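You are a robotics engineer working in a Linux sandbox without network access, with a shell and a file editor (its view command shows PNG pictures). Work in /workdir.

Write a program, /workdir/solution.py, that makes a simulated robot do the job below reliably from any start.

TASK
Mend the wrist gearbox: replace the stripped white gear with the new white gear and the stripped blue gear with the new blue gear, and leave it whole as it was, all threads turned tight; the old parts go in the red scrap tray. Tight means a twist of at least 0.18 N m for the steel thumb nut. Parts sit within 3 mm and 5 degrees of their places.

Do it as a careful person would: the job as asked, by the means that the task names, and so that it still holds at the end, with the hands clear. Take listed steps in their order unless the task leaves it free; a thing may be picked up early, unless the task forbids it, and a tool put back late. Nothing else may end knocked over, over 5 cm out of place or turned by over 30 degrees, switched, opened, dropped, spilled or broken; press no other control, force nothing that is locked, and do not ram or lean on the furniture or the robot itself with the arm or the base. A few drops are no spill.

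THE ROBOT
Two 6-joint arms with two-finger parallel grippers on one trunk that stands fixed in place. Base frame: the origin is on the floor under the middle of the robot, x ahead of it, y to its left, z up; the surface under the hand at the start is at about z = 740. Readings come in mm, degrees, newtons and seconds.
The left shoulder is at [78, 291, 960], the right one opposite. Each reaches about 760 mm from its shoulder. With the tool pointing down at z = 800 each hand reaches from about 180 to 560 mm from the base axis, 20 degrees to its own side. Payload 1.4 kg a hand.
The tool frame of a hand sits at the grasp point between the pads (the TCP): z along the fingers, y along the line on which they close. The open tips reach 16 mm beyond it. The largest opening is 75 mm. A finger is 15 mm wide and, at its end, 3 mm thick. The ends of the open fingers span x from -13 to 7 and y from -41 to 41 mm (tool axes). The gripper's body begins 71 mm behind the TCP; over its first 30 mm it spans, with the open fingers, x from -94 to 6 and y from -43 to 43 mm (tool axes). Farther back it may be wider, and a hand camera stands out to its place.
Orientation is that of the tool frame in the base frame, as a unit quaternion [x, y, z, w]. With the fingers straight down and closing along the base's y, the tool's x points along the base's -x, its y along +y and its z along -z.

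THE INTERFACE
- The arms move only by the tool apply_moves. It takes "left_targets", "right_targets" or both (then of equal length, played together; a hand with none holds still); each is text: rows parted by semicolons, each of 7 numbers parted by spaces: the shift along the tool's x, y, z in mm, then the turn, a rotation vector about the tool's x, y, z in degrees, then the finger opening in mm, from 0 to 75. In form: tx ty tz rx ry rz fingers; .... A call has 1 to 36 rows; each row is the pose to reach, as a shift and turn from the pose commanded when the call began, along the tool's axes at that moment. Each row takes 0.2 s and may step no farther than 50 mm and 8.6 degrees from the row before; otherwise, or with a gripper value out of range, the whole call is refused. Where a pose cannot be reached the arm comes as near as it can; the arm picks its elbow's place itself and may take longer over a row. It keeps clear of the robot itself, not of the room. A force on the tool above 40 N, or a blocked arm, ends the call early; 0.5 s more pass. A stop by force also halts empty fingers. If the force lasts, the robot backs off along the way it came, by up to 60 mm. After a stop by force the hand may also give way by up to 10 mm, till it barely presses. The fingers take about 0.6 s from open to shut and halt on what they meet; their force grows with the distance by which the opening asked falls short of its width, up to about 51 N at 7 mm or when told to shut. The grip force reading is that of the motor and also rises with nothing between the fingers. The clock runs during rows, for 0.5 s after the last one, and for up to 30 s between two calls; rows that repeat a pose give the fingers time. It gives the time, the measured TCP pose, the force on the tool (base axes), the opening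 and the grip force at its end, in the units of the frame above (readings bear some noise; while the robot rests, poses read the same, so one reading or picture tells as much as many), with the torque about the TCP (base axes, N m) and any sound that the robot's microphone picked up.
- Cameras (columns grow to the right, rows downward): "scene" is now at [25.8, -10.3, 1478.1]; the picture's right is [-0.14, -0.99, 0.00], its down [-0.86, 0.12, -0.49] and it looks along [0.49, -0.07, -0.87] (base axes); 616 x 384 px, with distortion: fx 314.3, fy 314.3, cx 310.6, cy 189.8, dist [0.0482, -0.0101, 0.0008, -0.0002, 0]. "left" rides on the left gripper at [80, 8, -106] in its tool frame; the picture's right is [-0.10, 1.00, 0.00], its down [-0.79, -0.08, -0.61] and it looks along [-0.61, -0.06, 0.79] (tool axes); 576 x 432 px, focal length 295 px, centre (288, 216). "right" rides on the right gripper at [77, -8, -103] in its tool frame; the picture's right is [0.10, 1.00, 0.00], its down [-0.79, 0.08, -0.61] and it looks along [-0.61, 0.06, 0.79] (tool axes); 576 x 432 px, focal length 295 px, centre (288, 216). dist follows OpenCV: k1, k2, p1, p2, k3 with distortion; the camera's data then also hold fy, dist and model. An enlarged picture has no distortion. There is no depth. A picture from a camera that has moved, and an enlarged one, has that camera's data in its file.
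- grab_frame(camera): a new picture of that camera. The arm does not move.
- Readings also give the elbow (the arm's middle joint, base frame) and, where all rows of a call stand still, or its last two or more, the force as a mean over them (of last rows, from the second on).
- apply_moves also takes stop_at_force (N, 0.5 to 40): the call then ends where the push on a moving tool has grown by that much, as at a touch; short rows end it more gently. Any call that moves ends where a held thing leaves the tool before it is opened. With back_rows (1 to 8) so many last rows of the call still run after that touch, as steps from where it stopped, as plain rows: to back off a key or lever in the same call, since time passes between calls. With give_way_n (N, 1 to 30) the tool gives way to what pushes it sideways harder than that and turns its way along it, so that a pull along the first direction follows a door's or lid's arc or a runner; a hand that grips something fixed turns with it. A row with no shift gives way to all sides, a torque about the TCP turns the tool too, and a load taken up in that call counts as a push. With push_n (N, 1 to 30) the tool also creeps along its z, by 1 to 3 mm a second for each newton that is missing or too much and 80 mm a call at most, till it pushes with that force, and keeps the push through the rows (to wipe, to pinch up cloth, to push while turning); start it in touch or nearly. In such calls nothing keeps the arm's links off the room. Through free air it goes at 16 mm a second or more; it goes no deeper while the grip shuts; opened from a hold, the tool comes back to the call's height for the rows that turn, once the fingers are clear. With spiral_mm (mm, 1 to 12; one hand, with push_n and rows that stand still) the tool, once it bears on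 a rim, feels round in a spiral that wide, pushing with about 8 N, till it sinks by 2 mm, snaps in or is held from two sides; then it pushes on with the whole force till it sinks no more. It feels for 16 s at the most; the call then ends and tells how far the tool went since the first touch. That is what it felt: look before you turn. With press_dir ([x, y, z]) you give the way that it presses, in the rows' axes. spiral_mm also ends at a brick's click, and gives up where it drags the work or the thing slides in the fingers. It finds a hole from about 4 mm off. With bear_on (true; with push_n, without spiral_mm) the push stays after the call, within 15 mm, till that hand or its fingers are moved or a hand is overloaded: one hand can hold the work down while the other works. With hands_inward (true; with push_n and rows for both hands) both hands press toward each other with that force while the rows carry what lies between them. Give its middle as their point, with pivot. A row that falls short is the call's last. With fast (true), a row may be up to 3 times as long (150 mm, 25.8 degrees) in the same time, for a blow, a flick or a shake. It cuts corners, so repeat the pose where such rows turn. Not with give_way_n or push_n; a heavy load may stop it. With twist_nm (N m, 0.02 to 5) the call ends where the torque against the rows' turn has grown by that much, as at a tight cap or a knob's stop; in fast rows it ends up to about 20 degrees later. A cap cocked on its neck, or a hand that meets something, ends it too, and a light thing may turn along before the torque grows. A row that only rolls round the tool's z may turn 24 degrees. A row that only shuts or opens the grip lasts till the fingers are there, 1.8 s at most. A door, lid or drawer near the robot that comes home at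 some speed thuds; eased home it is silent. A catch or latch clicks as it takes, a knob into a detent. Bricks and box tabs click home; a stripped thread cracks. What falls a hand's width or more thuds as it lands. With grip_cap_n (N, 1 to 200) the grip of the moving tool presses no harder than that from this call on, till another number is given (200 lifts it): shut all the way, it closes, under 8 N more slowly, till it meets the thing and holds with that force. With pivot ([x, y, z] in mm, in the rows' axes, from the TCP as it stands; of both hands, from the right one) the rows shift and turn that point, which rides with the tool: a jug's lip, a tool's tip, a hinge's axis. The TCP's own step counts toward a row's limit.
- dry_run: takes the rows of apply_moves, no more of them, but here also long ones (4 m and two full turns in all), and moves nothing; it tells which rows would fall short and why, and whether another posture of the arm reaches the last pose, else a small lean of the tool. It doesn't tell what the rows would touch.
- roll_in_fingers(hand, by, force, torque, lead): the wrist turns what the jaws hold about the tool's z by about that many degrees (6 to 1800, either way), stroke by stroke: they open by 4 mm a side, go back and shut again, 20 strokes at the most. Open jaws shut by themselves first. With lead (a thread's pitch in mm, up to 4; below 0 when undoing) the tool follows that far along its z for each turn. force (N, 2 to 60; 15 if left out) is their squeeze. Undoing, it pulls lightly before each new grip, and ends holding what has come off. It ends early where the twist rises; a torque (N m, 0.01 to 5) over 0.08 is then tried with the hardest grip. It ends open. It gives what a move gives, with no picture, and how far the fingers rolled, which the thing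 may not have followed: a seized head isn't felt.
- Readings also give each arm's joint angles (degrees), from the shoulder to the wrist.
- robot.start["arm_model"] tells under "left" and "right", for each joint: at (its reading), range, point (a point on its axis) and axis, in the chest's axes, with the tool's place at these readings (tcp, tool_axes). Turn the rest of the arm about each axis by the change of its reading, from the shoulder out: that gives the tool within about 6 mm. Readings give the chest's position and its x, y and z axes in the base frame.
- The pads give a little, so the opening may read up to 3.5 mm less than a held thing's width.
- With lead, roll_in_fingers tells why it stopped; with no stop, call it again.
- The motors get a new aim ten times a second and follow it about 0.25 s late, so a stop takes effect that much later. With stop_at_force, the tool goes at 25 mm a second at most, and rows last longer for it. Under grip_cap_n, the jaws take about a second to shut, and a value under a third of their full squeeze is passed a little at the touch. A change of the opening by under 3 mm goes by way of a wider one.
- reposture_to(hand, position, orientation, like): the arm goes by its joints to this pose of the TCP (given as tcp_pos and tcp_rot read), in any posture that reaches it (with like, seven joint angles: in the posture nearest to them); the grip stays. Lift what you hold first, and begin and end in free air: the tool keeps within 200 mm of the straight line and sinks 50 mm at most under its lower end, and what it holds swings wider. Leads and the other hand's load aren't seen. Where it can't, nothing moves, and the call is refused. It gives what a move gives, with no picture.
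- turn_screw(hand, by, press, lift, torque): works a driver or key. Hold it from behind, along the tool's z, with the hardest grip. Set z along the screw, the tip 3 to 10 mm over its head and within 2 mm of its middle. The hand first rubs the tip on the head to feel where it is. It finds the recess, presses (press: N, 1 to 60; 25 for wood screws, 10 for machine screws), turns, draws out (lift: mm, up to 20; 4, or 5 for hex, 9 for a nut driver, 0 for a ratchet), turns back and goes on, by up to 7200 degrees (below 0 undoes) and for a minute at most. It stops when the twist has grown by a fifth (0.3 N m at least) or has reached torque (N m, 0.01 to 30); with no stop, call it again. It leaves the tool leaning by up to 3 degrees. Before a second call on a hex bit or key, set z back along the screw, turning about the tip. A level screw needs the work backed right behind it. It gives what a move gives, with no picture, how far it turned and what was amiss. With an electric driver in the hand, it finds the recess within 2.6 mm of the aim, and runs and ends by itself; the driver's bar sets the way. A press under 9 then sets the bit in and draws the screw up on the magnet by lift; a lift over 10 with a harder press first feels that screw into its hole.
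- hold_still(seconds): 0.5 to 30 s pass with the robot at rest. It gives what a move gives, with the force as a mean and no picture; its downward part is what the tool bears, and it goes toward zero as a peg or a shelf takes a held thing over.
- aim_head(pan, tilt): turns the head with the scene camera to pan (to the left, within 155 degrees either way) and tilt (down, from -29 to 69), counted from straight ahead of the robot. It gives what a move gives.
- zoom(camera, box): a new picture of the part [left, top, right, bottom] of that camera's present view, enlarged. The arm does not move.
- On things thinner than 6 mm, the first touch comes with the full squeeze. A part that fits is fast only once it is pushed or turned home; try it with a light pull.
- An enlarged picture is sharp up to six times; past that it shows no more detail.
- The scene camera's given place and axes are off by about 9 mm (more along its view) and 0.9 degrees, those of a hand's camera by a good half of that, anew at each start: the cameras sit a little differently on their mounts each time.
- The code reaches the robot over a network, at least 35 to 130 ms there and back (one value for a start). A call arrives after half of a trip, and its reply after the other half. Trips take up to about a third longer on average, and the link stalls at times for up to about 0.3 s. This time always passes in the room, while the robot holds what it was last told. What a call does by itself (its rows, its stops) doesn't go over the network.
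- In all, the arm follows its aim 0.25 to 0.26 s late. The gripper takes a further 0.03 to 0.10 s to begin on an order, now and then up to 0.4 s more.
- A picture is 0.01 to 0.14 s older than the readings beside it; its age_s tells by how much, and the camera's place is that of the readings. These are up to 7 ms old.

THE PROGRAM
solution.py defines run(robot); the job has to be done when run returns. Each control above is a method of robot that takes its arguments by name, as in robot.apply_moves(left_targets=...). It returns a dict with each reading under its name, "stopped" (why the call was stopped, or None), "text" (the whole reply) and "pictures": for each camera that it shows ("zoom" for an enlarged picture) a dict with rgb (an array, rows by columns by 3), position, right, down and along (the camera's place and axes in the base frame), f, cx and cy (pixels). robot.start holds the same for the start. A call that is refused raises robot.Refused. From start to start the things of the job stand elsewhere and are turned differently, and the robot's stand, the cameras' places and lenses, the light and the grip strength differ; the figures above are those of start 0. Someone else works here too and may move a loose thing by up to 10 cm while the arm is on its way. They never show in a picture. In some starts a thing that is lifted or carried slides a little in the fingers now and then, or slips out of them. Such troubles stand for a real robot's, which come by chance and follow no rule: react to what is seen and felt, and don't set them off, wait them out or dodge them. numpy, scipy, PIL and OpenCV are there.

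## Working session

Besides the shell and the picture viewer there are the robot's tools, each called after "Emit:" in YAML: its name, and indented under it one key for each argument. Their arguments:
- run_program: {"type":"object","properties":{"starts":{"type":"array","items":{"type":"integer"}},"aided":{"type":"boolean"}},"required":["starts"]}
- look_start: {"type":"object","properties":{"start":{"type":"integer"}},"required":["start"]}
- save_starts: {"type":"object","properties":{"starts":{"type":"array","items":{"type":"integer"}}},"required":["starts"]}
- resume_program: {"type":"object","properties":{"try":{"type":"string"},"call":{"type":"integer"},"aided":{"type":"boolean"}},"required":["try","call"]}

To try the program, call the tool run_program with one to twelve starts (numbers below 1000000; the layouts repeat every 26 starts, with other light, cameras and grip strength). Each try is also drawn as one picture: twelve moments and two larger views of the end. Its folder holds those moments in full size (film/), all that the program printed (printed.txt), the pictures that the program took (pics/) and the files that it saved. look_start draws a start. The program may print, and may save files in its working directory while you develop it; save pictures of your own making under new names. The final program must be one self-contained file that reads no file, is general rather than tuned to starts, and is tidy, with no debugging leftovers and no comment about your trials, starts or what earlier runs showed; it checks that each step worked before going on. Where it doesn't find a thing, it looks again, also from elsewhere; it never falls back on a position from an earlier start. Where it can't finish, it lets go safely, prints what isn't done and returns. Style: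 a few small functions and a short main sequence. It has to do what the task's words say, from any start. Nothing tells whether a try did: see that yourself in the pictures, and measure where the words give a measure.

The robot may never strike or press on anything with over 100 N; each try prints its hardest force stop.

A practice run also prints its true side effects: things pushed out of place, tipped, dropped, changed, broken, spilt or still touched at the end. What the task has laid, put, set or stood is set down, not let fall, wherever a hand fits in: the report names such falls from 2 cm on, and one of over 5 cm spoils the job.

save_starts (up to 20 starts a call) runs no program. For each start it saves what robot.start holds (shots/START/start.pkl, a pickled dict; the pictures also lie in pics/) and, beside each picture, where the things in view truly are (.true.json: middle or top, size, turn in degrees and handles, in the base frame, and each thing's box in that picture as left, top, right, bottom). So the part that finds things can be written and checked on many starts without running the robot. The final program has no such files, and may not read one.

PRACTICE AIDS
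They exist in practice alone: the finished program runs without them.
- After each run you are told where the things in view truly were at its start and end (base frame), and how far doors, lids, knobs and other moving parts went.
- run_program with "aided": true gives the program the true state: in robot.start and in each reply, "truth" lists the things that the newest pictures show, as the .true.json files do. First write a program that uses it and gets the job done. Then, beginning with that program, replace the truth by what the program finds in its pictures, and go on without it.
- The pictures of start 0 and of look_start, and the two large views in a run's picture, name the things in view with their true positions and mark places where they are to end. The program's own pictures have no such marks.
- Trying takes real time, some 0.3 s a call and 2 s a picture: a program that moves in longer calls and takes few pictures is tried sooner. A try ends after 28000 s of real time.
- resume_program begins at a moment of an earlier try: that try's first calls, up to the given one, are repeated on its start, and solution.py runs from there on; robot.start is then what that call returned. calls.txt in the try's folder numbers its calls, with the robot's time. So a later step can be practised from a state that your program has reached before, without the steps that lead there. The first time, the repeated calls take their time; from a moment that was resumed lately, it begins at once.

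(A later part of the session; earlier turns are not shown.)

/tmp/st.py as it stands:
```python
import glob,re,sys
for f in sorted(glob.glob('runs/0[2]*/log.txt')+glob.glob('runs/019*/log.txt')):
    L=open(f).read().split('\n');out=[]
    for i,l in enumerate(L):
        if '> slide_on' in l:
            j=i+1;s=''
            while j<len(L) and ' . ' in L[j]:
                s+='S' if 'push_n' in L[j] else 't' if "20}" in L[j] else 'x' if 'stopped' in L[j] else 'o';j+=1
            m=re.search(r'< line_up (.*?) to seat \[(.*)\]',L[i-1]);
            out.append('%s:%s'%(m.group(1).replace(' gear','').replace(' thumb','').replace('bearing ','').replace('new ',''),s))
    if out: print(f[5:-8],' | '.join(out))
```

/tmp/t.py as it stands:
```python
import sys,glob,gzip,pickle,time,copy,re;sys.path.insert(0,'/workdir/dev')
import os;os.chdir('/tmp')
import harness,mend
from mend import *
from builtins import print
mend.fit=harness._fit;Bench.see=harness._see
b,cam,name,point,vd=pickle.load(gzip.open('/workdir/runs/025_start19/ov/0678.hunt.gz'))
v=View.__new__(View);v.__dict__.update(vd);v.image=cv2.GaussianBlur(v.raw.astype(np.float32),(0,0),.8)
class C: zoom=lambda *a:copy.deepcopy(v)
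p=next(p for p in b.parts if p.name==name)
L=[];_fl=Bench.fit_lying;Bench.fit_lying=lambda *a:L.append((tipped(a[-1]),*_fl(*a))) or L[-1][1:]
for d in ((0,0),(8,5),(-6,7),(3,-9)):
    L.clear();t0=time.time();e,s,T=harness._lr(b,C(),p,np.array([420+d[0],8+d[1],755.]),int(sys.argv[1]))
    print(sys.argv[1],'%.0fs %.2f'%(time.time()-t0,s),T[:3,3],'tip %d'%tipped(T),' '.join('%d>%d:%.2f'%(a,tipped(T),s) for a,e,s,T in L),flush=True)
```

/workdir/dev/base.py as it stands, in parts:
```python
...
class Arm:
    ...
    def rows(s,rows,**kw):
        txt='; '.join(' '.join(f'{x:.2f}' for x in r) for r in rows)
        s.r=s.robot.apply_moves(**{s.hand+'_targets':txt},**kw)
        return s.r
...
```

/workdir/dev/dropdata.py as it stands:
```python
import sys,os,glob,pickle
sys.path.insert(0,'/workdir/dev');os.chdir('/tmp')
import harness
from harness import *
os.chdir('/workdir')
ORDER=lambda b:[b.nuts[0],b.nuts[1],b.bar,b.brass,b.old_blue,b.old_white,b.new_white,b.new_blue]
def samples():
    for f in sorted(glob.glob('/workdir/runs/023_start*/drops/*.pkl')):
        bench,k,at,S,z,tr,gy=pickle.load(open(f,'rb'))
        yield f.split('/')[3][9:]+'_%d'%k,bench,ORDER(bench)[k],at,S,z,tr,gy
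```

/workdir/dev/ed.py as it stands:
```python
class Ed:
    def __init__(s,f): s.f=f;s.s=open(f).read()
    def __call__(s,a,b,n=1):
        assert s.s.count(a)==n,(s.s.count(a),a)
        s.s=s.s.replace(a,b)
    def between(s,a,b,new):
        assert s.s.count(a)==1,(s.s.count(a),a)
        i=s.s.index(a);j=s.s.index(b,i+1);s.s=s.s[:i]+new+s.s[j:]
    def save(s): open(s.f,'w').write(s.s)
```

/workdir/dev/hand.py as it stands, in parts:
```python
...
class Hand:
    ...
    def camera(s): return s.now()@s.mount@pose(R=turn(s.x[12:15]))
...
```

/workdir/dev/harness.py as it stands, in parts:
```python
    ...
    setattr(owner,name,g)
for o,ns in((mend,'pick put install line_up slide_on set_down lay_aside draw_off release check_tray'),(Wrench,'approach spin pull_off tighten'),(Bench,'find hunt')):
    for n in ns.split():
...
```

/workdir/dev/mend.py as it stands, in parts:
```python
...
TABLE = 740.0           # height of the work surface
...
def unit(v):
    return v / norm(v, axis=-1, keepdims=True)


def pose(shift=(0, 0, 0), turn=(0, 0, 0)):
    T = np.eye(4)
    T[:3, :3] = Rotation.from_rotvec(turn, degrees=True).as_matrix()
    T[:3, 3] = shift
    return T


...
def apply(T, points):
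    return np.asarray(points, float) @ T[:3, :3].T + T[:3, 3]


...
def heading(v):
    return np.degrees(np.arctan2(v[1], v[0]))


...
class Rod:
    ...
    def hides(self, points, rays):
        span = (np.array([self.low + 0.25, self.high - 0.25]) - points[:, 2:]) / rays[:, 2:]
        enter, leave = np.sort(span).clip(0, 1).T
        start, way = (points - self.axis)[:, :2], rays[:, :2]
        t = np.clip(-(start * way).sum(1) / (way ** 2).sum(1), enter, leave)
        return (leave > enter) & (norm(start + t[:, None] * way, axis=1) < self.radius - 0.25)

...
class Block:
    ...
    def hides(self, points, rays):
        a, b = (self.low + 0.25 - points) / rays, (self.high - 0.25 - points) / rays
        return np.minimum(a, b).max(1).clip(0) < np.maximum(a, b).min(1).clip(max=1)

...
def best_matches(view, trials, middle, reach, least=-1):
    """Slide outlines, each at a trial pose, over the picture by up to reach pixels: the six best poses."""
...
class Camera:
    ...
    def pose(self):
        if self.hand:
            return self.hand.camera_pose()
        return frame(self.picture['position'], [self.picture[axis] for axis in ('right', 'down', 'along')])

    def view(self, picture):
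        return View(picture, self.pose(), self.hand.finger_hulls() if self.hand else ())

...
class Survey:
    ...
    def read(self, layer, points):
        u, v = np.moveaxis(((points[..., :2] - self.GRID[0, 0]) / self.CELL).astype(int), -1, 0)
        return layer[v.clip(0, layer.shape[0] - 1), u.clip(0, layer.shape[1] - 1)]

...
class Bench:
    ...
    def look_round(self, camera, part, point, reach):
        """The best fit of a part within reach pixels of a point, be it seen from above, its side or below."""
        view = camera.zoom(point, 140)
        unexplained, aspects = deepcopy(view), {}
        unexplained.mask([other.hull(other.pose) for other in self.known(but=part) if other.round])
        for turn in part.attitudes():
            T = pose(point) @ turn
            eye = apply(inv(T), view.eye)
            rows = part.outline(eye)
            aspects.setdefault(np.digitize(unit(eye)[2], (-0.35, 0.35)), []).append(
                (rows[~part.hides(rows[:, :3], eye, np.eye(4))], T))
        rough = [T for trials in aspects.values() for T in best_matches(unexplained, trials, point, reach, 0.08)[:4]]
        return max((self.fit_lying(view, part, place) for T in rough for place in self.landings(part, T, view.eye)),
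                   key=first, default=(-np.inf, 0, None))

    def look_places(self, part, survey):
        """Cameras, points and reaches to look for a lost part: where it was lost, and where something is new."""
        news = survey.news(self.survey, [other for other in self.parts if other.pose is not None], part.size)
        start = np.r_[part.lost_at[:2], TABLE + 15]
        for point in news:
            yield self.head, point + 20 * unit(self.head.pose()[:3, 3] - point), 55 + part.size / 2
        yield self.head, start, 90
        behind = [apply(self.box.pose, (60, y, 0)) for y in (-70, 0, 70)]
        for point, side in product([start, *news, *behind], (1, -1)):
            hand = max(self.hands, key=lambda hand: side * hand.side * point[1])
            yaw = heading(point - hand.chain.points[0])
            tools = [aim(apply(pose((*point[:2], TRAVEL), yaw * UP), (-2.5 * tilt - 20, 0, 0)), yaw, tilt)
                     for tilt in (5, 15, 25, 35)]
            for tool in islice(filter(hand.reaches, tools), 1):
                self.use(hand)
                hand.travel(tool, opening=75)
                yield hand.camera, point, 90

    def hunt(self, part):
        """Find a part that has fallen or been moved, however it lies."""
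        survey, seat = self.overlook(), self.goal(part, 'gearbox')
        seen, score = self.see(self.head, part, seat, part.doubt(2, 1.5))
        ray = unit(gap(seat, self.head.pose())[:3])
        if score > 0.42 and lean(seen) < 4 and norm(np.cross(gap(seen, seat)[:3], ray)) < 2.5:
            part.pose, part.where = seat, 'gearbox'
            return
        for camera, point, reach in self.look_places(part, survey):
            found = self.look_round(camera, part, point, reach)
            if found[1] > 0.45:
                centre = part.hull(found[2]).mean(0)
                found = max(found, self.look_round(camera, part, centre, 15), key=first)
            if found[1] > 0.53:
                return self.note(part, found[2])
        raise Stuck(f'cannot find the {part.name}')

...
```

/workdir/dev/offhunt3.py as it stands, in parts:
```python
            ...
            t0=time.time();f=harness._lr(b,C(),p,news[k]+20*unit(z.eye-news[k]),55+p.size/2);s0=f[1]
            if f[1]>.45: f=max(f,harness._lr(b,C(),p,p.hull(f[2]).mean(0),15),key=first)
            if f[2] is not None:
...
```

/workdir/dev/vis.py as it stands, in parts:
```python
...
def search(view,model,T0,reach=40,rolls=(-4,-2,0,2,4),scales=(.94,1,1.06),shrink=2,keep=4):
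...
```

```bash
cd /workdir && PYTHONPATH=dev python3 - <<'E'
from ed import Ed
rep=Ed('dev/mend.py')
rep('''            aspects.setdefault(np.digitize(unit(eye)[2], (-0.35, 0.35)), []).append(
                (rows[~part.hides(rows[:, :3], eye, np.eye(4))], T))
        rough = [T for trials in aspects.values() for T in best_matches(unexplained, trials, point, reach, 0.08)[:4]]
''','''            aspect = np.digitize(unit(eye)[2], (-0.35, 0.35)), *(T[:3, 2] @ view.camera[:3, :2] > 0)
            aspects.setdefault(aspect, []).append((rows[~part.hides(rows[:, :3], eye, np.eye(4))], T))
        rough = [T for trials in aspects.values()
                 for T in best_matches(unexplained, trials, point, reach, 0.08)[:1 if part.round else 4]]
''')
rep("            if found[1] > 0.45:","            if found[1] > 0.4:")
rep.save()
E
sed -i 's/f\[1\]>.45/f[1]>.4/' dev/offhunt3.py
(OMP_NUM_THREADS=1 python3 /tmp/t.py 40 > /tmp/o0 2>&1 & OMP_NUM_THREADS=1 python3 /tmp/t.py 62 >/tmp/o1 2>&1; wait); cat /tmp/o0 /tmp/o1 | cut -c1-400; (OMP_NUM_THREADS=1 python3 dev/offhunt3.py 0 1 > /tmp/o0 2>&1 & OMP_NUM_THREADS=1 python3 dev/offhunt3.py 1 1 >/tmp/o1 2>&1; wait); sort /tmp/o0 /tmp/o1 | grep tip | cut -c1-200
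```

```text
40 14s 0.68 [417.2  13.1 753. ] tip 89 23>23:0.35 29>26:0.37 40>38:0.32 47>47:0.34 84>89:0.68 74>71:0.38 109>107:0.39 103>105:0.38 118>116:0.29 125>119:0.31 157>154:0.35 161>156:0.38
40 11s 0.67 [417.2  13.1 753. ] tip 89 23>23:0.37 28>25:0.37 35>32:0.34 46>48:0.36 74>89:0.67 80>70:0.31 109>107:0.39 112>101:0.39 118>117:0.29 119>119:0.32 157>155:0.35 160>156:0.37
40 11s 0.67 [417.2  13.1 753. ] tip 89 24>23:0.32 29>27:0.35 36>35:0.30 47>48:0.36 74>89:0.67 79>70:0.30 110>107:0.39 113>107:0.36 118>108:0.34 125>119:0.31 157>154:0.34 161>156:0.38
40 9s 0.68 [417.2  13.1 753. ] tip 89 37>42:0.32 36>31:0.34 68>60:0.29 46>49:0.35 84>89:0.68 65>66:0.48 109>107:0.38 106>94:0.46 141>142:0.35 94>89:0.68 150>144:0.34
62 12s 0.68 [417.2  13.1 753. ] tip 89 23>23:0.35 29>26:0.37 40>38:0.32 47>47:0.34 84>89:0.68 74>71:0.38 109>107:0.39 109>106:0.33 118>116:0.29 125>119:0.31 157>154:0.35 161>156:0.38
62 13s 0.39 [429.8  33.6 755.3] tip 101 23>23:0.37 28>25:0.37 35>32:0.34 46>48:0.36 91>89:0.10 91>87:0.25 80>70:0.31 109>107:0.39 112>101:0.39 118>117:0.29 119>119:0.32 157>155:0.35 160>156:0.37
62 12s 0.67 [417.2  13.1 753. ] tip 89 24>23:0.32 29>27:0.35 36>35:0.30 47>48:0.36 74>89:0.67 79>70:0.30 110>107:0.39 113>107:0.36 118>108:0.34 125>119:0.31 157>154:0.34 161>156:0.38
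62 12s 0.68 [417.2  13.1 753. ] tip 89 23>23:0.34 29>25:0.37 40>39:0.32 46>48:0.36 84>89:0.68 74>71:0.37 109>107:0.39 113>107:0.36 119>114:0.30 125>119:0.31 171>169:0.35 168>163:0.39
10_2 bearing bar true [408.  -31.6 744. ] tilt 0 news 3 rank 0 px 30 3s 0.91 0.91 tip 1 [-0.2  0.1  0.3]
10_3 brass gear true [486.9 -75.7 809. ] tilt 0 news 8 rank 0 px 22 9s 0.57 0.57 tip 0 [-0.2  0.6  0.1]
10_4 stripped blue gear true [ 428.9 -116.6  754. ] tilt 129 news 8 rank 1 px 30 11s 0.58 0.58 tip 129 [-0.9 -0.   0.2]
10_5 stripped white gear true [407.9 -75.6 771. ] tilt 11 news 8 rank 0 px 30 23s 0.71 0.71 tip 10 [ 3.7 -0.7 -8. ]
11_1 right thumb nut true [369.   54.4 747. ] tilt 180 news 8 rank 5 px 21 20s 0.61 0.61 tip 178 [1.3 0.  0.9]
11_2 bearing bar true [413.7  14.2 744. ] tilt 0 news 4 rank 0 px 26 4s 0.90 0.90 tip 0 [0.7 0.2 0.4]
11_3 brass gear true [479.3  35.4 809. ] tilt 0 news 8 rank 0 px 26 10s 0.60 0.60 tip 1 [ 5.6  0.5 -8.5]
11_4 stripped blue gear true [386.8   8.7 754. ] tilt 125 news 8 rank 5 px 61 8s 0.59 0.59 tip 125 [ 1.   0.3 -0.2]
11_5 stripped white gear true [551.6  19.8 755. ] tilt 119 news 8 rank 3 px 63 9s 0.47 0.47 tip 135 [-66.7 -19.9  24. ]
18_0 left thumb nut true [423.3 -54.  747. ] tilt 0 news 8 rank 0 px 19 20s 0.66 0.67 tip 7 [ 0.5 -0.2  1.4]
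18_1 right thumb nut true [ 495.7 -224.7  841. ] tilt 0 news 8 rank 2 px 24 25s 0.83 0.83 tip 0 [-5.7  1.5  5.6]
18_2 right thumb nut true [ 341.5 -147.3  753. ] tilt 90 news 8 rank 0 px 13 21s 0.48 0.48 tip 94 [-3.8  4.2  0.2]
18_2 right thumb nut true [424.3 -54.  747. ] tilt 0 news 8 rank 1 px 28 20s 0.65 0.68 tip 3 [ 0.7 -0.4  1. ]
18_7 new blue gear true [590.7 199.4 755. ] tilt 0 news 8 rank 0 px 13 9s 0.75 0.75 tip 0 [ 2.4  0.4 -0.2]
8_0 left thumb nut true [483.9  -1.1 843. ] tilt 25 news 1 rank 0 px 32 19s 0.74 0.83 tip 27 [-3.1  0.   3.8]
8_2 bearing bar true [427.8  11.3 744. ] tilt 0 news 2 rank 0 px 25 3s 0.88 0.88 tip 1 [-0.8  0.5  0.6]
8_3 brass gear true [ 487.2 -118.1  809. ] tilt 0 news 8 rank 1 px 24 9s 0.57 0.57 tip 0 [-0.6 -0.2 -0. ]
8_4 stripped blue gear true [ 408.2 -121.9  754. ] tilt 125 news 8 rank 3 px 62 14s 0.58 0.58 tip 124 [-0.5  0.8  0.1]
```

```bash
cd /workdir && PYTHONPATH=dev python3 - <<'E'
from ed import Ed
rep=Ed('dev/mend.py')
rep.between("        start = np.r_[part.lost_at[:2], TABLE + 15]","            yaw = heading(point - hand.chain.points[0])\n            tools",'''        places = [(point + 20 * unit(self.head.pose()[:3, 3] - point), 45 + part.size / 2) for point in news]
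        places.append((np.r_[part.lost_at[:2], TABLE + 15], 90))
        for point, reach in places:
            yield self.head, point, reach
        behind = [(apply(self.box.pose, (60, y, 10)), 90) for y in (-70, 0, 70)]
        for side, (point, reach) in product((1, -1), places + behind):
            hand = max(self.hands, key=lambda hand: side * hand.side * point[1])
''')
rep("                yield hand.camera, point, 90","                yield hand.camera, point, reach")
rep.save()
E
grep -n "def look_places" -A22 dev/mend.py; grep -h -B12 "slipped out" runs/025_start19/log.txt | grep -A12 -B12 "brass" | cut -c1-170 | head -60; grep -l "slipped out\|swung" runs/*/log.txt runs/*/printed.txt
```

```text
930:    def look_places(self, part, survey):
931-        """Cameras, points and reaches to look for a lost part: where it was lost, and where something is new."""
932-        news = survey.news(self.survey, [other for other in self.parts if other.pose is not None], part.size)
933-        places = [(point + 20 * unit(self.head.pose()[:3, 3] - point), 45 + part.size / 2) for point in news]
934-        places.append((np.r_[part.lost_at[:2], TABLE + 15], 90))
935-        for point, reach in places:
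936-            yield self.head, point, reach
937-        behind = [(apply(self.box.pose, (60, y, 10)), 90) for y in (-70, 0, 70)]
938-        for side, (point, reach) in product((1, -1), places + behind):
939-            hand = max(self.hands, key=lambda hand: side * hand.side * point[1])
940-            yaw = heading(point - hand.chain.points[0])
941-            tools = [aim(apply(pose((*point[:2], TRAVEL), yaw * UP), (-2.5 * tilt - 20, 0, 0)), yaw, tilt)
942-                     for tilt in (5, 15, 25, 35)]
943-            for tool in islice(filter(hand.reaches, tools), 1):
944-                self.use(hand)
945-                hand.travel(tool, opening=75)
946-                yield hand.camera, point, reach
947-
948-    def hunt(self, part):
949-        """Find a part that has fallen or been moved, however it lies."""
950-        survey, seat = self.overlook(), self.goal(part, 'gearbox')
951-        seen, score = self.see(self.head, part, seat, part.doubt(2, 1.5))
952-        ray = unit(gap(seat, self.head.pose())[:3])
 291   524   . r app 8 14 -0 27 0 -0 -0 25 {'stop_at_force': 8} => [ 596.4 -120.3  778.2] o 24.9 F [-3. -0.  1.] Mz -0.02 e59 
 292   525   . r app 1 -0 0 -0 0 0 -0 0  => [ 596.4 -120.5  778.3] o 11.2 F [-1.  0.  2.] Mz 0.04 e59 
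 293   525   . r app 1 -1 0 -2 0 0 -0 0 {'stop_at_force': 20} => [ 596.8 -120.9  779.2] o 11.2 F [-8. -3. -0.] Mz 0.0 e59 
 293   525 > put right gearbox
 293   525 > install right
 293   525 DROP new blue gear about [ 601.7 -113.3  791.8]
 294   527   . r app 3 -36 0 -67 0 0 -0 22  => [ 596.2 -121.6  854.2] o 22.1 F [-1. -0. -2.] Mz 0.0 e50 
 296   527 PRINT the new blue gear slipped out of the fingers
--
 333   584   . r rep 1   => [484.2 -50.2 903.6] o 25.2 F [3. 0. 0.] Mz 0.04 e78 
 334   585   . r app 4 55 113 -28 -6 6 -14 46  => [392.5  40.5 906.7] o 46.2 F [-5. -5. -1.] Mz -0.03 e74 
 335   586   . r app 5 34 -0 87 0 0 -0 46  => [393.9  42.2 813.4] o 46.2 F [-0. -0.  1.] Mz -0.02 e85 
 337   588 see right brass gear 0.69 [400.4  58.2 741.3] lean [0.1 0.1] d [ 1.7 -2.1  1.3  0.1  0.1 -0.3] est-true [-0.7  1.6  1.3]
 338   589   . r app 1 5 -3 13 0 -0 -0 36  => [395.3  40.6 799.5] o 36.1 F [-0. -0.  2.] Mz -0.01 e86 
 339   591   . r app 8 11 -0 28 0 0 -0 36 {'stop_at_force': 8} => [395.9  40.2 770. ] o 36.1 F [0. 0. 0.] Mz 0.02 e88 
 340   592   . r app 1 -0 -0 0 0 -0 -0 0  => [395.8  40.1 769.9] o 23.0 F [ 0. -1.  2.] Mz 0.0 e88 
 341   593   . r app 1 -1 0 -2 0 -0 -0 0 {'stop_at_force': 20} => [395.9  40.2 770.5] o 23.0 F [ 1.  2. -1.] Mz -0.02 e88 
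 341   593 > put right gearbox
 341   593 > install right
 341   593 DROP brass gear about [400.9  43.6 796.7]
 342   594   . r app 3 -31 1 -75 -0 0 0 33  => [395.8  40.  849.9] o 33.0 F [ 1.  0. -1.] Mz -0.06 e81 
 344   594 PRINT the brass gear slipped out of the fingers
--
 352   604 > pick brass gear gearbox
 352   604 plan right 1s tilt 22 head 31 slope 0.00 needed 22 width 23
 353   616   . r app 14 4 542 45 -18 0 -43 46  => [389.8  35.  906.9] o 45.6 F [-4. -4. -1.] Mz 0.04 e76 
 354   618   . r app 5 34 -0 87 0 0 -0 46  => [390.7  36.3 813.2] o 45.6 F [-0.  0.  1.] Mz -0.02 e88 
 356   619 see right brass gear 0.69 [396.9  54.3 741. ] lean [-0.   0.2] d [ 0.8  0.1  1.  -0.   0.2 -0.3] est-true [-0.3  1.7  1. ]
 357   621   . r app 1 4 -0 13 0 -0 -0 36  => [391.9  35.5 798.5] o 35.8 F [-2. -2.  1.] Mz 0.0 e88 
 358   623   . r app 8 11 -0 28 0 0 -0 36 {'stop_at_force': 8} => [391.6  36.1 769.2] o 35.8 F [-2. -1.  2.] Mz -0.02 e90 
 359   624   . r app 1 0 0 0 -0 0 0 0  => [391.5  36.4 769.3] o 23.2 F [-0. -0.  1.] Mz 0.0 e90 
 360   624   . r app 1 -1 0 -2 0 0 0 0 {'stop_at_force': 20} => [391.4  36.  769.8] o 23.2 F [-2. -2. -0.] Mz 0.0 e90 
 360   624 > put right gearbox
 360   624 > install right
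 361   626   . r app 5 -51 1 -126 0 0 0 0  => [391.8  36.5 903.6] o 0.0 F [ 0. -2. -2.] Mz -0.01 e75 
 361   626 PRINT the brass gear slipped out of the fingers
--
 395   673   . r app 2 -14 0 -34 0 0 -0 36  => [488.6 -83.  906.3] o 35.8 F [-3. -1. -3.] Mz 0.04 e68 
 396   675   . r app 5 136 121 -50 -12 0 -29 53  => [ 310.7 -143.3  903.2] o 52.9 F [3. 2. 0.] Mz -0.03 e119 
 397   676   . r app 5 38 -2 95 -0 0 0 53  => [ 311.7 -142.1  801.3] o 52.9 F [-1.  0.  1.] Mz -0.02 e132 
 399   677 see right bearing bar 0.77 [ 311.5 -119.7  742. ] lean [ 0.6 -0.3] d [ 0.9  0.3  2.   0.6 -0.3  0.2] est-true [-0.7  2.2  2. ]
 400   678   . r app 1 5 -1 12 -0 0 -0 43  => [ 312.4 -141.5  787.3] o 42.8 F [-0. -1.  1.] Mz -0.01 e132 
 401   681   . r app 8 11 -0 28 -0 0 0 43 {'stop_at_force': 8} => [ 312.1 -141.5  758.3] o 42.6 F [-1. -1.  7.] Mz -0.04 e134 
 402   682   . r app 1 0 0 0 -0 -0 -0 0  => [ 312.4 -140.9  758.6] o 29.4 F [ 1. -0.  4.] Mz 0.0 e134 
 403   683   . r app 1 -1 0 -2 0 -0 -0 0 {'stop_at_force': 20} => [ 312.2 -140.4  759.1] o 29.4 F [ 0.  0. -1.] Mz 0.04 e134 
 403   683 > put right gearbox
 403   683 > install right
 403   683 DROP bearing bar about [ 312.1 -136.1  798.3]
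runs/022_start17/log.txt
runs/022_start19/log.txt
runs/025_start12/log.txt
runs/025_start13/log.txt
runs/025_start19/log.txt
runs/022_start17/printed.txt
runs/022_start19/printed.txt
runs/025_start12/printed.txt
runs/025_start13/printed.txt
runs/025_start19/printed.txt
```

```bash
cd /workdir && for r in 022_start17 022_start19; do grep -h -B7 -A2 "slipped out\|swung" runs/$r/log.txt | cut -c1-190; echo; done; grep -h "^ *[0-9]* *[0-9]* see [lr]" runs/02[25]*/log.txt | awk '{print}' | grep -c . 
```

```text
 249   464 > put right gearbox
 249   464 > install right
 250   466   . r app 5 -61 -8 -111 -0 0 -0 0  => [584.6 -34.6 791.4] o 11.2 F [11.  6. -5.] Mz 0.0 e35 right hand out of reach, approached as far as the arm can: row 4 (row 4: the arm can't 
 250   466 PRINT the right arm was stopped: stopped in row 4 (right hand): the force on the tool passed its limit at 42 N (the readings are from after the stop); the commanded pose is now th
 250   466 > put right gearbox
 250   466 > install right
 251   467   . r app 4 -50 -5 -105 -0 0 -0 0  => [585.8 -35.1 848.6] o 0.0 F [-0. -0.  1.] Mz 0.0 e14 right hand out of reach, approached as far as the arm can: row 3 (row 3: the arm can't t
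 251   467 PRINT the new blue gear slipped out of the fingers
 251   467 > pick new blue gear gearbox
 251   467 > find new blue gear

 151   329   . r app 5 -51 -179 20 12 -0 29 36  => [485.4 -82.4 907.1] o 35.6 F [4. 2. 1.] Mz 0.05 e73 
 152   330   . r app 2 12 -0 28 -0 0 0 36  => [486.1 -82.9 878.9] o 35.6 F [-0.  0.  0.] Mz 0.0 e77 
 155   331 orient right 0.61 d [-0.5  1.6  0.4 -0.1 -0.   0.3] off [ 0.6 15.6 -1.8 -1.6  0.9  0.5]
 156   335   . r app 13 21 -2 46 0 -0 0 36 {'stop_at_force': 8} => [487.5 -83.7 828.3] o 35.6 F [3. 2. 0.] Mz 0.04 e83 
 157   336   . r app 1 -0 -0 0 0 -0 -0 0  => [487.2 -84.5 827.7] o 23.0 F [1. 1. 1.] Mz 0.01 e84 
 157   336 > draw_off right brass gear
 158   338   . r app 8 -15 0 -34 -0 -0 0 0 {'stop_at_force': 20} => [487.8 -84.3 862.1] o 0.0 F [-0. -1. -2.] Mz 0.0 e79 
 158   338 PRINT the brass gear slipped out of the fingers
 158   338 > pick brass gear table
 158   338 > find brass gear

329
```

```bash
cd /workdir && python3 -m pyflakes dev/mend.py 2>&1 | head; python3 -c "
import sys;sys.path.insert(0,'dev');import mend"; sed -i "s/(mend,'pick put install line_up slide_on/(mend,'pick put install line_up slide_on/" dev/harness.py; echo '{}' > dev/cfg.json; cat dev/sum.py
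```

```text
python3.13: No module named pyflakes
import sys,re,glob
for d in sys.argv[1:]:
  for f in sorted(glob.glob('/workdir/runs/%s*/log.txt'%d)):
    L=open(f).read().split('\n');print('##',f.split('/')[-2],L[-2][:60], 'reach',sum('out of reach' in l for l in L),'spiral',sum('push_n' in l for l in L))
    for l in L:
        l=re.sub(' +',' ',l)
        m=re.search(r' (see|orient|mount) .*? (\d\.\d\d) ',l)
        if m and float(m.group(2))<(.5 if m.group(1)=='see' else .55) and 'scene gearbox' not in l or re.search('click|thud|crack|sound|heard|left the tool|REFUSED|above 40|blocked',l): print('   ',l[:230])
```

Emit:
run_program:
  starts: [14,15,20,21]
  aided: true

```text
start 14: the program ran to its end; ended at 884 s after 488 calls; force stops 0; side effects: none; picture: runs/027_start14/film.png
truly, at the start (base frame, mm): white gear middle [548.0, 160.0, 759.0], turned -65.0 degrees; blue gear middle [460.0, 287.0, 755.0], turned 70.0 degrees; brass gear middle [490.0, -82.0, 809.0], turned -90.0 degrees; bearing bar middle [490.0, -50.0, 824.0], turned -90.0 degrees; steel thumb nut middle [490.0, 38.0, 835.0], turned -90.0 degrees; steel thumb nut middle [490.0, -138.0, 835.0], turned -90.0 degrees; stripped white gear middle [490.0, -19.0, 800.0], turned -90.0 degrees; stripped blue gear middle [490.0, -50.0, 804.0], turned -90.0 degrees; red scrap tray top [490.0, -340.0, 744.0], turned -90.0 degrees; red scrap tray middle [490.0, -340.0, 754.0], turned -90.0 degrees
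truly, at the end (base frame, mm): white gear middle [490.0, -19.0, 800.0], turned -68.0 degrees; blue gear middle [490.0, -50.0, 805.0], turned 60.0 degrees; brass gear middle [490.0, -82.0, 809.0], turned -104.0 degrees; bearing bar middle [490.0, -50.0, 824.0], turned -90.0 degrees; steel thumb nut middle [490.0, 38.0, 835.0], turned -1.0 degrees; steel thumb nut middle [490.0, -138.0, 835.0], turned 43.0 degrees; stripped white gear middle [489.0, -370.0, 763.0], turned -101.0 degrees; stripped blue gear middle [492.0, -310.0, 759.0], turned -105.0 degrees; red scrap tray top [490.0, -340.0, 744.0], turned -90.0 degrees; red scrap tray middle [490.0, -340.0, 754.0], turned -90.0 degrees
486 done

start 15: the program ran to its end; ended at 930 s after 491 calls; force stops 0; side effects: none; picture: runs/027_start15/film.png
truly, at the start (base frame, mm): white gear middle [409.0, 283.0, 759.0], turned 119.0 degrees; blue gear middle [516.0, 425.0, 755.0], turned -116.0 degrees; brass gear middle [490.0, 18.0, 809.0], turned -90.0 degrees; bearing bar middle [490.0, 50.0, 824.0], turned -90.0 degrees; steel thumb nut middle [490.0, 138.0, 835.0], turned -90.0 degrees; steel thumb nut middle [490.0, -38.0, 835.0], turned -90.0 degrees; stripped white gear middle [490.0, 82.0, 800.0], turned -90.0 degrees; stripped blue gear middle [490.0, 50.0, 804.0], turned -90.0 degrees; red scrap tray top [490.0, -240.0, 744.0], turned -90.0 degrees; red scrap tray middle [490.0, -240.0, 754.0], turned -90.0 degrees; leaflet middle [697.0, 86.0, 873.0], turned -84.0 degrees
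truly, at the end (base frame, mm): white gear middle [490.0, 81.0, 800.0], turned 92.0 degrees; blue gear middle [490.0, 50.0, 804.0], turned -128.0 degrees; brass gear middle [490.0, 18.0, 809.0], turned -86.0 degrees; bearing bar middle [490.0, 50.0, 824.0], turned -90.0 degrees; steel thumb nut middle [490.0, 138.0, 835.0], turned 48.0 degrees; steel thumb nut middle [490.0, -38.0, 835.0], turned 113.0 degrees; stripped white gear middle [490.0, -272.0, 763.0], turned -110.0 degrees; stripped blue gear middle [490.0, -212.0, 759.0], turned -88.0 degrees; red scrap tray top [490.0, -240.0, 744.0], turned -90.0 degrees; red scrap tray middle [490.0, -240.0, 754.0], turned -90.0 degrees
489 done

start 20: the program ran to its end; ended at 870 s after 495 calls; force stops 0; side effects: none; picture: runs/027_start20/film.png
truly, at the start (base frame, mm): white gear middle [428.0, 125.0, 759.0], turned 53.0 degrees; blue gear middle [348.0, -31.0, 755.0], turned -97.0 degrees; brass gear middle [490.0, -182.0, 809.0], turned -90.0 degrees; bearing bar middle [490.0, -150.0, 824.0], turned -90.0 degrees; steel thumb nut middle [490.0, -62.0, 835.0], turned -90.0 degrees; steel thumb nut middle [490.0, -238.0, 835.0], turned -90.0 degrees; stripped white gear middle [490.0, -119.0, 800.0], turned -90.0 degrees; stripped blue gear middle [490.0, -150.0, 804.0], turned -90.0 degrees; red scrap tray top [490.0, -440.0, 744.0], turned -90.0 degrees; red scrap tray middle [490.0, -440.0, 754.0], turned -90.0 degrees; leaflet middle [718.0, -149.0, 873.0], turned -97.0 degrees
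truly, at the end (base frame, mm): white gear middle [490.0, -119.0, 800.0], turned 30.0 degrees; blue gear middle [490.0, -150.0, 804.0], turned -152.0 degrees; brass gear middle [490.0, -181.0, 809.0], turned -123.0 degrees; bearing bar middle [490.0, -151.0, 824.0], turned -90.0 degrees; steel thumb nut middle [490.0, -62.0, 835.0], turned 35.0 degrees; steel thumb nut middle [490.0, -238.0, 835.0], turned 50.0 degrees; stripped white gear middle [489.0, -473.0, 763.0], turned -120.0 degrees; stripped blue gear middle [490.0, -408.0, 759.0], turned -109.0 degrees; red scrap tray top [490.0, -440.0, 744.0], turned -90.0 degrees; red scrap tray middle [490.0, -440.0, 754.0], turned -90.0 degrees
279 the brass gear slipped out of the fingers
493 done

start 21: the program ran to its end; ended at 869 s after 482 calls; force stops 0; side effects: none; picture: runs/027_start21/film.png
truly, at the start (base frame, mm): white gear middle [384.0, 214.0, 759.0], turned -122.0 degrees; blue gear middle [373.0, 60.0, 755.0], turned -54.0 degrees; brass gear middle [490.0, -82.0, 809.0], turned -90.0 degrees; bearing bar middle [490.0, -50.0, 824.0], turned -90.0 degrees; steel thumb nut middle [490.0, 38.0, 835.0], turned -90.0 degrees; steel thumb nut middle [490.0, -138.0, 835.0], turned -90.0 degrees; stripped white gear middle [490.0, -19.0, 800.0], turned -90.0 degrees; stripped blue gear middle [490.0, -50.0, 804.0], turned -90.0 degrees; red scrap tray top [490.0, -340.0, 744.0], turned -90.0 degrees; red scrap tray middle [490.0, -340.0, 754.0], turned -90.0 degrees; leaflet middle [694.0, -160.0, 873.0], turned -88.0 degrees
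truly, at the end (base frame, mm): white gear middle [490.0, -19.0, 800.0], turned -139.0 degrees; blue gear middle [490.0, -50.0, 804.0], turned -59.0 degrees; brass gear middle [490.0, -82.0, 809.0], turned -90.0 degrees; bearing bar middle [490.0, -50.0, 824.0], turned -90.0 degrees; steel thumb nut middle [490.0, 38.0, 835.0], turned 60.0 degrees; steel thumb nut middle [490.0, -138.0, 835.0], turned 63.0 degrees; stripped white gear middle [492.0, -371.0, 763.0], turned -119.0 degrees; stripped blue gear middle [490.0, -310.0, 759.0], turned -109.0 degrees; red scrap tray top [490.0, -340.0, 744.0], turned -90.0 degrees; red scrap tray middle [490.0, -340.0, 754.0], turned -90.0 degrees
480 done
```

```bash
cd /workdir; python3 dev/sum.py 027; python3 /tmp/st.py | grep 027; grep -B14 -A26 "slipped out" runs/027_start20/log.txt | cut -c1-200; grep -h mount runs/027*/log.txt | grep -v amount
```

```text
## 027_start14  488   884 end real 1234 reach 0 spiral 0
## 027_start15  491   930 end real 1312 reach 0 spiral 0
## 027_start20  495   870 end real 1293 reach 0 spiral 0
     279 487 . r app 5 -51 4 -127 0 0 -0 0 => [418.6 -2.1 901.5] o 0.0 F [2. 2. 0.] Mz 0.01 e78 stopped in row 5 (right hand): the held thing left the tool; the commanded pose is now the measured one
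     286 493 see scene brass gear 0.20 [ 485.6 -176. 793.3] lean [-0.4 -0.9] d [-4.8 8.6 -5.7 -0.4 -0.9 2.6] est-true [ 67.9 -174. 53.3]
## 027_start21  482   869 end real 1255 reach 0 spiral 0
027_start14 white:xto | blue:xto | brass:x | bar:x | left nut:x | right nut:xxx | right nut:x
027_start15 white:x | blue:xto | brass:x | bar:o | left nut:x | right nut:xxo | right nut:x
027_start20 white:x | blue:x | brass:x | bar:x | left nut:xxx | left nut:x | right nut:x
027_start21 white:xtxtototo | blue:x | brass:x | bar:x | left nut:x | right nut:x
 268   472 > pick brass gear gearbox
 268   472 plan right 2s tilt 22 head 23 slope 0.00 needed 22 width 23
 269   475   . r app 2 -13 1 -33 -0 0 0 25  => [ 487.2 -150.1  903.5] o 25.2 F [-0. -1. -1.] Mz -0.01 e83 
 270   475   . r rep 1   => [ 487.2 -150.1  903.3] o 25.2 F [ 1.  1. -0.] Mz 0.01 e83 
 271   477   . r app 5 55 150 -17 -7 1 -19 46  => [417.8  -4.8 904.3] o 46.2 F [-3. -3. -1.] Mz -0.02 e79 
 272   478   . r app 5 34 -2 87 -0 -0 0 46  => [421.6  -3.2 812.5] o 46.2 F [ 0. -1.  1.] Mz 0.02 e89 
 274   480 see right brass gear 0.67 [427.5   0.5 740.1] lean [0.  0.4] d [-2.9  1.8  0.1  0.   0.4  0.4] est-true [-1.2  2.4  0.1]
 275   481   . r app 1 7 2 13 0 0 0 36  => [418.1  -2.6 796. ] o 36.3 F [-1. -1.  1.] Mz 0.06 e91 
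 276   483   . r app 8 11 -1 28 -0 -0 0 36 {'stop_at_force': 8} => [419.7  -1.  766.3] o 36.3 F [-0. -0.  1.] Mz 0.01 e92 
 277   484   . r app 1 0 0 -0 0 -0 -0 0  => [419.7  -0.8 766.5] o 22.7 F [ 1. -0.  1.] Mz 0.01 e92 
 278   485   . r app 1 -1 0 -2 -0 -0 -0 0 {'stop_at_force': 20} => [419.1  -0.5 766.7] o 22.7 F [ 3.  1. -1.] Mz 0.01 e92 
 278   485 > put right gearbox
 278   485 > install right
 279   487   . r app 5 -51 4 -127 0 0 -0 0  => [418.6  -2.1 901.5] o 0.0 F [2. 2. 0.] Mz 0.01 e78 stopped in row 5 (right hand): the held thing left the tool; the commanded pose is now the measured on
 279   487 PRINT the brass gear slipped out of the fingers
 279   487 > hunt brass gear
 280   488   . r rep 1   => [418.3  -2.1 901. ] o 0.0 F [2. 1. 0.] Mz 0.0 e78 
 281   492   . r app 18 305 -355 -183 15 -2 36 0  => [ 241.3 -468.9  948.8] o 0.0 F [-1.  1. -1.] Mz -0.06 e124 
 286   493 see scene brass gear 0.20 [ 485.6 -176.   793.3] lean [-0.4 -0.9] d [-4.8  8.6 -5.7 -0.4 -0.9  2.6] est-true [  67.9 -174.    53.3]
 287   493 look_round scene brass gear [408.8  -2. ] 9s 0.75 [420.3   0.2 740.3] tip 0 est-true [-0.5  0.9  0.3]
 288   493 look_round scene brass gear [420.3   0.1] 10s 0.76 [420.3   0.2 740.3] tip 0 est-true [-0.5  0.8  0.3]
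 288   493 note brass gear table tip 0 [([417.0, 1.0, 750.0], 0)]
 288   493 > pick brass gear gearbox
 288   493 plan right 2s tilt 22 head 24 slope 0.00 needed 22 width 23
 289   513   . r app 13 -15 494 67 -15 2 -37 46  => [409.2  -3.8 903.5] o 46.2 F [-2. -2.  0.] Mz -0.03 e81 
 290   514   . r app 5 34 -2 87 -0 -0 0 46  => [409.2  -3.7 812.8] o 46.2 F [0. 0. 1.] Mz -0.03 e92 
 292   516 see right brass gear 0.68 [419.4   1.  740.1] lean [0.2 0.3] d [-0.8  0.8  0.1  0.2  0.3 -0.1] est-true [-1.3  1.7  0.1]
 293   517   . r app 1 6 1 14 0 0 -0 36  => [409.3  -2.3 796.9] o 36.1 F [1. 0. 2.] Mz -0.02 e93 
 294   519   . r app 8 11 -1 28 -0 -0 0 36 {'stop_at_force': 8} => [411.1  -2.1 765.4] o 36.1 F [-2. -1.  2.] Mz 0.02 e94 
 295   520   . r app 1 0 -0 0 -0 0 -0 0  => [411.   -1.8 765.5] o 22.9 F [-1. -0.  3.] Mz 0.04 e94 
 296   521   . r app 1 -1 0 -2 -0 0 -0 0 {'stop_at_force': 20} => [410.8  -1.3 765.7] o 22.9 F [-2. -2. -2.] Mz 0.0 e94 
 296   521 > put right gearbox
 296   521 > install right
 297   523   . r app 5 -51 4 -128 -0 0 -0 0  => [410.1  -1.3 900.1] o 22.9 F [-2. -2. -3.] Mz 0.03 e80 
 298   524   . r app 5 7 -198 -7 4 -1 9 0  => [ 484.1 -183.9  904.2] o 22.9 F [ 4.  1. -1.] Mz -0.02 e87 
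 299   525   . r app 3 12 -1 29 -0 -0 -0 0  => [ 483.2 -184.1  872.6] o 22.9 F [-0. -1.  0.] Mz 0.0 e92 
 301   526 see right brass gear 0.65 [ 487.7 -185.4  847.2] lean [-0.3  0.5] d [-0.6 -1.4  0.2  0.   0.2  0.4] est-true [-0.6  1.7  0.2]
 303   526 orient right 0.70 d [ 0.4 -1.1 -0.1 -0.1 -0.  -0.2] off [ 0.4 -3.3  1.2 -1.5 -0.4 -0.1]
 304   528   . r app 2 3 2 9 -0 -0 -0 0  => [ 482.6 -181.4  863.2] o 22.9 F [ 0. -0. -0.] Mz 0.01 e93 
 304   528 > line_up right
 305   529   . r app 2 -1 -2 4 -0 -1 -0 0  => [ 485.2 -182.5  859.3] o 22.9 F [ 0.  0. -1.] Mz 0.0 e94 
  15    22 mount left 0.70 [ 71.8   2.2 -88.9]
  29    39 mount right 0.70 [ 75.6  -9.3 -97.5]
  15    22 mount right 0.81 [  78.2  -13.7 -107.8]
  29    42 mount left 0.78 [ 73.5   7.2 -95.8]
  17    22 mount left 0.84 [  81.9   10.1 -109. ]
  31    40 mount right 0.79 [ 79.   -5.9 -94.7]
  15    21 mount left 0.81 [  83.1   13.7 -103.5]
  29    39 mount right 0.80 [  79.9   -8.9 -104.1]
```

```bash
cd /workdir && cat > /tmp/b.py <<'E'
import glob,re,numpy as np,collections
D=collections.defaultdict(list)
for f in sorted(glob.glob('runs/02[1257]*/log.txt')+glob.glob('runs/0[3-9]*/log.txt')):
    L=open(f).read().split('\n')
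    for i,l in enumerate(L):
        m=re.search(r'< slide_on (.*?) to seat \[(.*)\]',l)
        if m:
            v=np.array(m.group(2).split(),float);n=m.group(1).split()[-1] if 'gear' not in m.group(1) else m.group(1)
            if abs(v[:2]).max()<3 and v[2]<8: D[n,L[i-1].split()[3]].append(v[:3])
for k in sorted(D): print(k,len(D[k]),np.mean(D[k],0).round(2),np.std(D[k],0).round(2))
E
python3 /tmp/b.py; grep -h -A12 "> install" runs/027_start1[45]/log.txt | grep -E "nut|orient" | tail -12 | cut -c1-170;  grep -h -E "< (line_up|slide_on).*nut" runs/027*/log.txt
```

```text
('bar', 'l') 4 [ 0.32  0.32 -0.52] [0.62 0.65 0.53]
('bar', 'r') 9 [-0.3  -0.17 -0.99] [0.35 0.6  0.46]
('brass gear', 'l') 1 [-0.5  0.4 -1. ] [0. 0. 0.]
('brass gear', 'r') 11 [-0.6   0.04 -0.31] [0.51 0.48 0.21]
('new blue gear', 'l') 8 [-0.19  0.46 -0.8 ] [0.7  0.77 1.16]
('new blue gear', 'r') 5 [-0.98 -0.42  0.12] [0.31 0.48 0.39]
('new white gear', 'l') 9 [-1.    0.2  -0.28] [0.63 1.01 0.6 ]
('new white gear', 'r') 5 [-0.46 -0.94 -0.14] [0.27 0.37 0.55]
('nut', 'l') 11 [-0.11 -0.28  5.55] [0.55 0.8  0.37]
('nut', 'r') 14 [-0.17 -0.05  5.8 ] [0.49 0.65 0.22]
 422   742 see right right thumb nut 0.72 [ 476.4 -116.9  859.8] lean [0.1 0.8] d [-1.3  1.   0.1  0.2  0.7  0. ] est-true [-0.3 -0.  -0.7]
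 424   742 orient right 0.69 d [ 0.7 -0.3  0.6 -0.1 -0.3 -0.1] off [-10.8  16.   -2.1   0.4   2.6  -2.4]
 428   747 < line_up right thumb nut to seat [-0.1 -0.2 14.8 -0.   0.  60.4]
 234   468 orient left 0.67 d [-0.5 -1.   0.   0.  -0.1 -0.2] off [15.5 17.3 -3.6  2.8  1.8 -2.3]
 263   506 orient left 0.74 d [-0.2 -0.4  0.  -0.1 -0.1  0. ] off [15.  17.7 -3.5  3.   2.  -2.3]
 293   547 orient right 0.65 d [ 0.2 -0.7 -0.4 -0.1 -0.  -0.2] off [13.   9.  -2.3  0.2  1.8 -0.7]
 324   590 orient left 0.73 d [ 0.4  0.5 -0.1  0.1 -0.1  0. ] off [17.1 16.4 -2.4  2.   1.  -2.4]
 348   621 see left left thumb nut 0.68 [503.6 152.5 858.6] lean [-0.1  0.6] d [-0.7  0.9  0.5 -0.   0.5 -0. ] est-true [0.  0.3 0.1]
 350   621 orient left 0.68 d [-0.2 -0.7 -0.  -0.  -0.1 -0.1] off [14.6 16.  -3.2  2.6  1.8 -2.4]
 421   772 see left right thumb nut 0.65 [501.8 -24.2 856.5] lean [0.9 0.4] d [-1.3 -0.5  1.5  0.7 -0.   0. ] est-true [ 0.8 -0.5  2. ]
 423   772 orient left 0.72 d [-1.3  0.4 -1.2  0.2  0.1 -0.2] off [15.5 18.1 -5.1  3.4  1.4 -2.5]
 427   778 < line_up right thumb nut to seat [  0.2   0.1  15.6   0.1  -0.1 128.6]
 356   591 < line_up left thumb nut to seat [-0.7  0.3 14.7 -0.1 -0.2 12.3]
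 357   593 < slide_on left thumb nut to seat [-0.6  0.1  5.8 -0.1  0.1 12.2]
 428   747 < line_up right thumb nut to seat [-0.1 -0.2 14.8 -0.   0.  60.4]
 431   751 < slide_on right thumb nut to seat [-1.1 -0.9 11.6 -0.   0.  60.3]
 435   756 < line_up right thumb nut to seat [-1.6  0.4 15.4 -0.1  0.1 60.2]
 436   757 < slide_on right thumb nut to seat [-0.3 -0.3  6.1 -0.3 -0.1 60. ]
 357   629 < line_up left thumb nut to seat [ 1.2 -0.5 16.7 -0.1 -0.2 60.2]
 358   631 < slide_on left thumb nut to seat [-0.6  0.1  5.6  0.1  0.1 60.2]
 427   778 < line_up right thumb nut to seat [  0.2   0.1  15.6   0.1  -0.1 128.6]
 430   782 < slide_on right thumb nut to seat [  0.1  -0.8   9.9  -0.4   0.1 128.6]
 437   789 < line_up right thumb nut to seat [ -1.9  -0.4  14.6  -0.   -0.1 128.5]
 438   791 < slide_on right thumb nut to seat [ -1.4  -0.5   5.4  -0.2  -0.  128.6]
 365   594 < line_up left thumb nut to seat [ 1.3  0.2 14.3  0.1  0.  44.9]
 368   598 < slide_on left thumb nut to seat [ 1.2 -0.1 11.8 -0.1 -0.2 45. ]
 373   603 < line_up left thumb nut to seat [-1.  -0.1 16.5  0.  -0.2 45. ]
 374   605 < slide_on left thumb nut to seat [-1.   0.6  5.9  0.2 -0.4 45. ]
 443   746 < line_up right thumb nut to seat [-0.  -0.4 14.6 -0.2  0.2 60.9]
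 444   747 < slide_on right thumb nut to seat [-0.7 -0.6  5.7 -0.1  0.4 60.9]
 359   595 < line_up left thumb nut to seat [ 0.1 -0.2 16.7  0.2 -0.  75.2]
 360   597 < slide_on left thumb nut to seat [ 0.1  0.5  5.8  0.4 -0.  75.2]
 430   743 < line_up right thumb nut to seat [ 0.5 -0.1 14.9 -0.2  0.2 59.7]
 431   745 < slide_on right thumb nut to seat [-1.   0.4  6.1 -0.1 -0.  59.6]
```

```bash
cd /workdir && grep -m1 -A14 "> slide_on" runs/027_start21/log.txt | cut -c1-200; grep -h -A16 "> slide_on" runs/022_start68/log.txt | head -16 | cut -c1-170
```

```text
 242   453 > slide_on left
 243   458   . l app 18 22 1 49 -0 -0 -0 0 {'stop_at_force': 8} => [485.5 -22.2 831.9] o 11.5 F [-6.  4. -1.] Mz -0.03 e64 stopped in row 18 (left hand)
 244   458   . l app 2 0 -0 -0 -1 -0 -3 0 {'stop_at_force': 20} => [484.5 -23.1 832.3] o 11.5 F [ 3. -2.  2.] Mz -0.2 e64 
 245   460   . l app 4 4 0 10 0 0 0 0 {'stop_at_force': 11} => [484.5 -23.1 831.9] o 11.5 F [-4.  3.  1.] Mz -0.13 e64 stopped in row 4 (left hand)
 246   461   . l app 2 -0 -0 0 -1 -0 -3 0 {'stop_at_force': 20} => [484.7 -23.1 832.1] o 11.5 F [ 2. -2.  5.] Mz -0.21 e63 
 247   462   . l app 4 4 0 10 0 0 -0 0 {'stop_at_force': 14} => [485.2 -22.2 829.6] o 11.5 F [-3.  2. 12.] Mz -0.18 e64 
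 248   463   . l app 2 0 -0 -0 -1 -0 -3 0 {'stop_at_force': 20} => [485.1 -22.7 829.6] o 11.5 F [-3.  3. 12.] Mz -0.32 e63 
 249   464   . l app 3 3 0 7 -0 0 -0 0 {'stop_at_force': 12} => [484.7 -22.3 827.4] o 11.5 F [-7.  5. 20.] Mz -0.27 e63 
 250   466   . l app 2 0 -0 -0 -1 -0 -3 0 {'stop_at_force': 20} => [484.9 -22.6 827.3] o 11.5 F [-6.  5. 20.] Mz -0.4 e62 
 251   466   . l app 2 2 0 5 0 -0 -0 0 {'stop_at_force': 12} => [485.  -22.6 825.9] o 11.5 F [-5.  4. 28.] Mz -0.34 e63 
 251   466 < slide_on new white gear to seat [  0.2   2.5   0.6   1.9   0.2 -80.8]
 251   466 > release left gearbox
 252   467   . l app 1 0 0 0 0 -0 -0 25  => [483.7 -23.1 809.3] o 25.4 F [-4.  3.  5.] Mz -0.06 e64 
 253   469   . l app 4 -19 -0 -41 0 -0 -0 25  => [485.3 -24.3 848.8] o 25.4 F [-1.  1. -1.] Mz 0.0 e59 
 255   470 see left new white gear 0.72 [498.4 -35.3 780.8] lean [0.1 0.4] d [-0.5 -0.8 -0.8 -1.3  1.4 -3.6] est-true [-0.2  2.2 -0.2]
 262   486 > slide_on right
 263   490   . r app 19 19 -1 52 -0 -0 -0 0 {'stop_at_force': 8} => [ 485.4 -119.3  823.7] o 11.4 F [2. 1. 1.] Mz -0.05 e87 stopped in row 18 (right hand)
 264   491   . r app 2 0 -0 -0 -1 0 -3 0 {'stop_at_force': 20} => [ 485.9 -120.2  823.7] o 11.4 F [-4. -0.  4.] Mz -0.34 e87 
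 265   493   . r app 4 4 -0 10 -0 -0 0 0 {'stop_at_force': 9} => [ 485.7 -120.3  823.9] o 11.4 F [1. 0. 1.] Mz -0.1 e87 stopped in row 4 (right hand)
 266   494   . r app 2 -0 -0 0 -1 0 -3 0 {'stop_at_force': 20} => [ 485.4 -119.7  823.6] o 11.4 F [-5. -2.  2.] Mz -0.44 e87 
 267   495   . r app 4 4 -0 10 0 0 -0 0 {'stop_at_force': 10} => [ 485.5 -120.   824. ] o 11.4 F [-1. -1.  1.] Mz -0.08 e87 stopped in row 3 (right hand)
 268   496   . r app 2 -0 -0 0 -1 0 -3 0 {'stop_at_force': 20} => [ 485.7 -120.2  824. ] o 11.4 F [1. 0. 4.] Mz -0.36 e87 
 269   497   . r app 4 4 -0 10 0 -0 -0 0 {'stop_at_force': 11} => [ 485.7 -120.7  823.8] o 11.4 F [-1.  0.  2.] Mz -0.1 e87 stopped in row 4 (right hand)
 270   498   . r app 2 -0 -0 0 -1 0 -3 0 {'stop_at_force': 20} => [ 486.1 -121.2  824. ] o 11.4 F [1. 2. 4.] Mz -0.39 e87 
 271   500   . r app 4 4 -0 10 0 -0 0 0 {'stop_at_force': 12} => [ 485.7 -121.   823.8] o 11.4 F [-3. -1.  2.] Mz -0.08 e88 stopped in row 4 (right hand)
 272   501   . r app 2 -0 -0 0 -1 0 -3 0 {'stop_at_force': 20} => [ 485.9 -121.   823.9] o 11.7 F [-2.  0.  5.] Mz -0.37 e88 
 273   502   . r app 4 4 -0 10 -0 0 -0 0 {'stop_at_force': 13} => [ 485.7 -121.1  823.9] o 11.7 F [-3. -0.  2.] Mz -0.1 e88 stopped in row 4 (right hand)
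 274   503   . r app 2 -0 -0 0 -1 0 -3 0 {'stop_at_force': 20} => [ 485.8 -121.4  823.8] o 11.4 F [1. 1. 2.] Mz -0.03 e88 
 275   505   . r app 4 4 -0 10 0 0 0 0 {'stop_at_force': 14} => [ 485.7 -121.8  815.7] o 11.4 F [-1.  0. 10.] Mz -0.02 e89 
 275   505 < slide_on new white gear to seat [ -0.5  -0.9  -1.1  -0.1  -1.5 166.9]
 275   505 > release right gearbox
```

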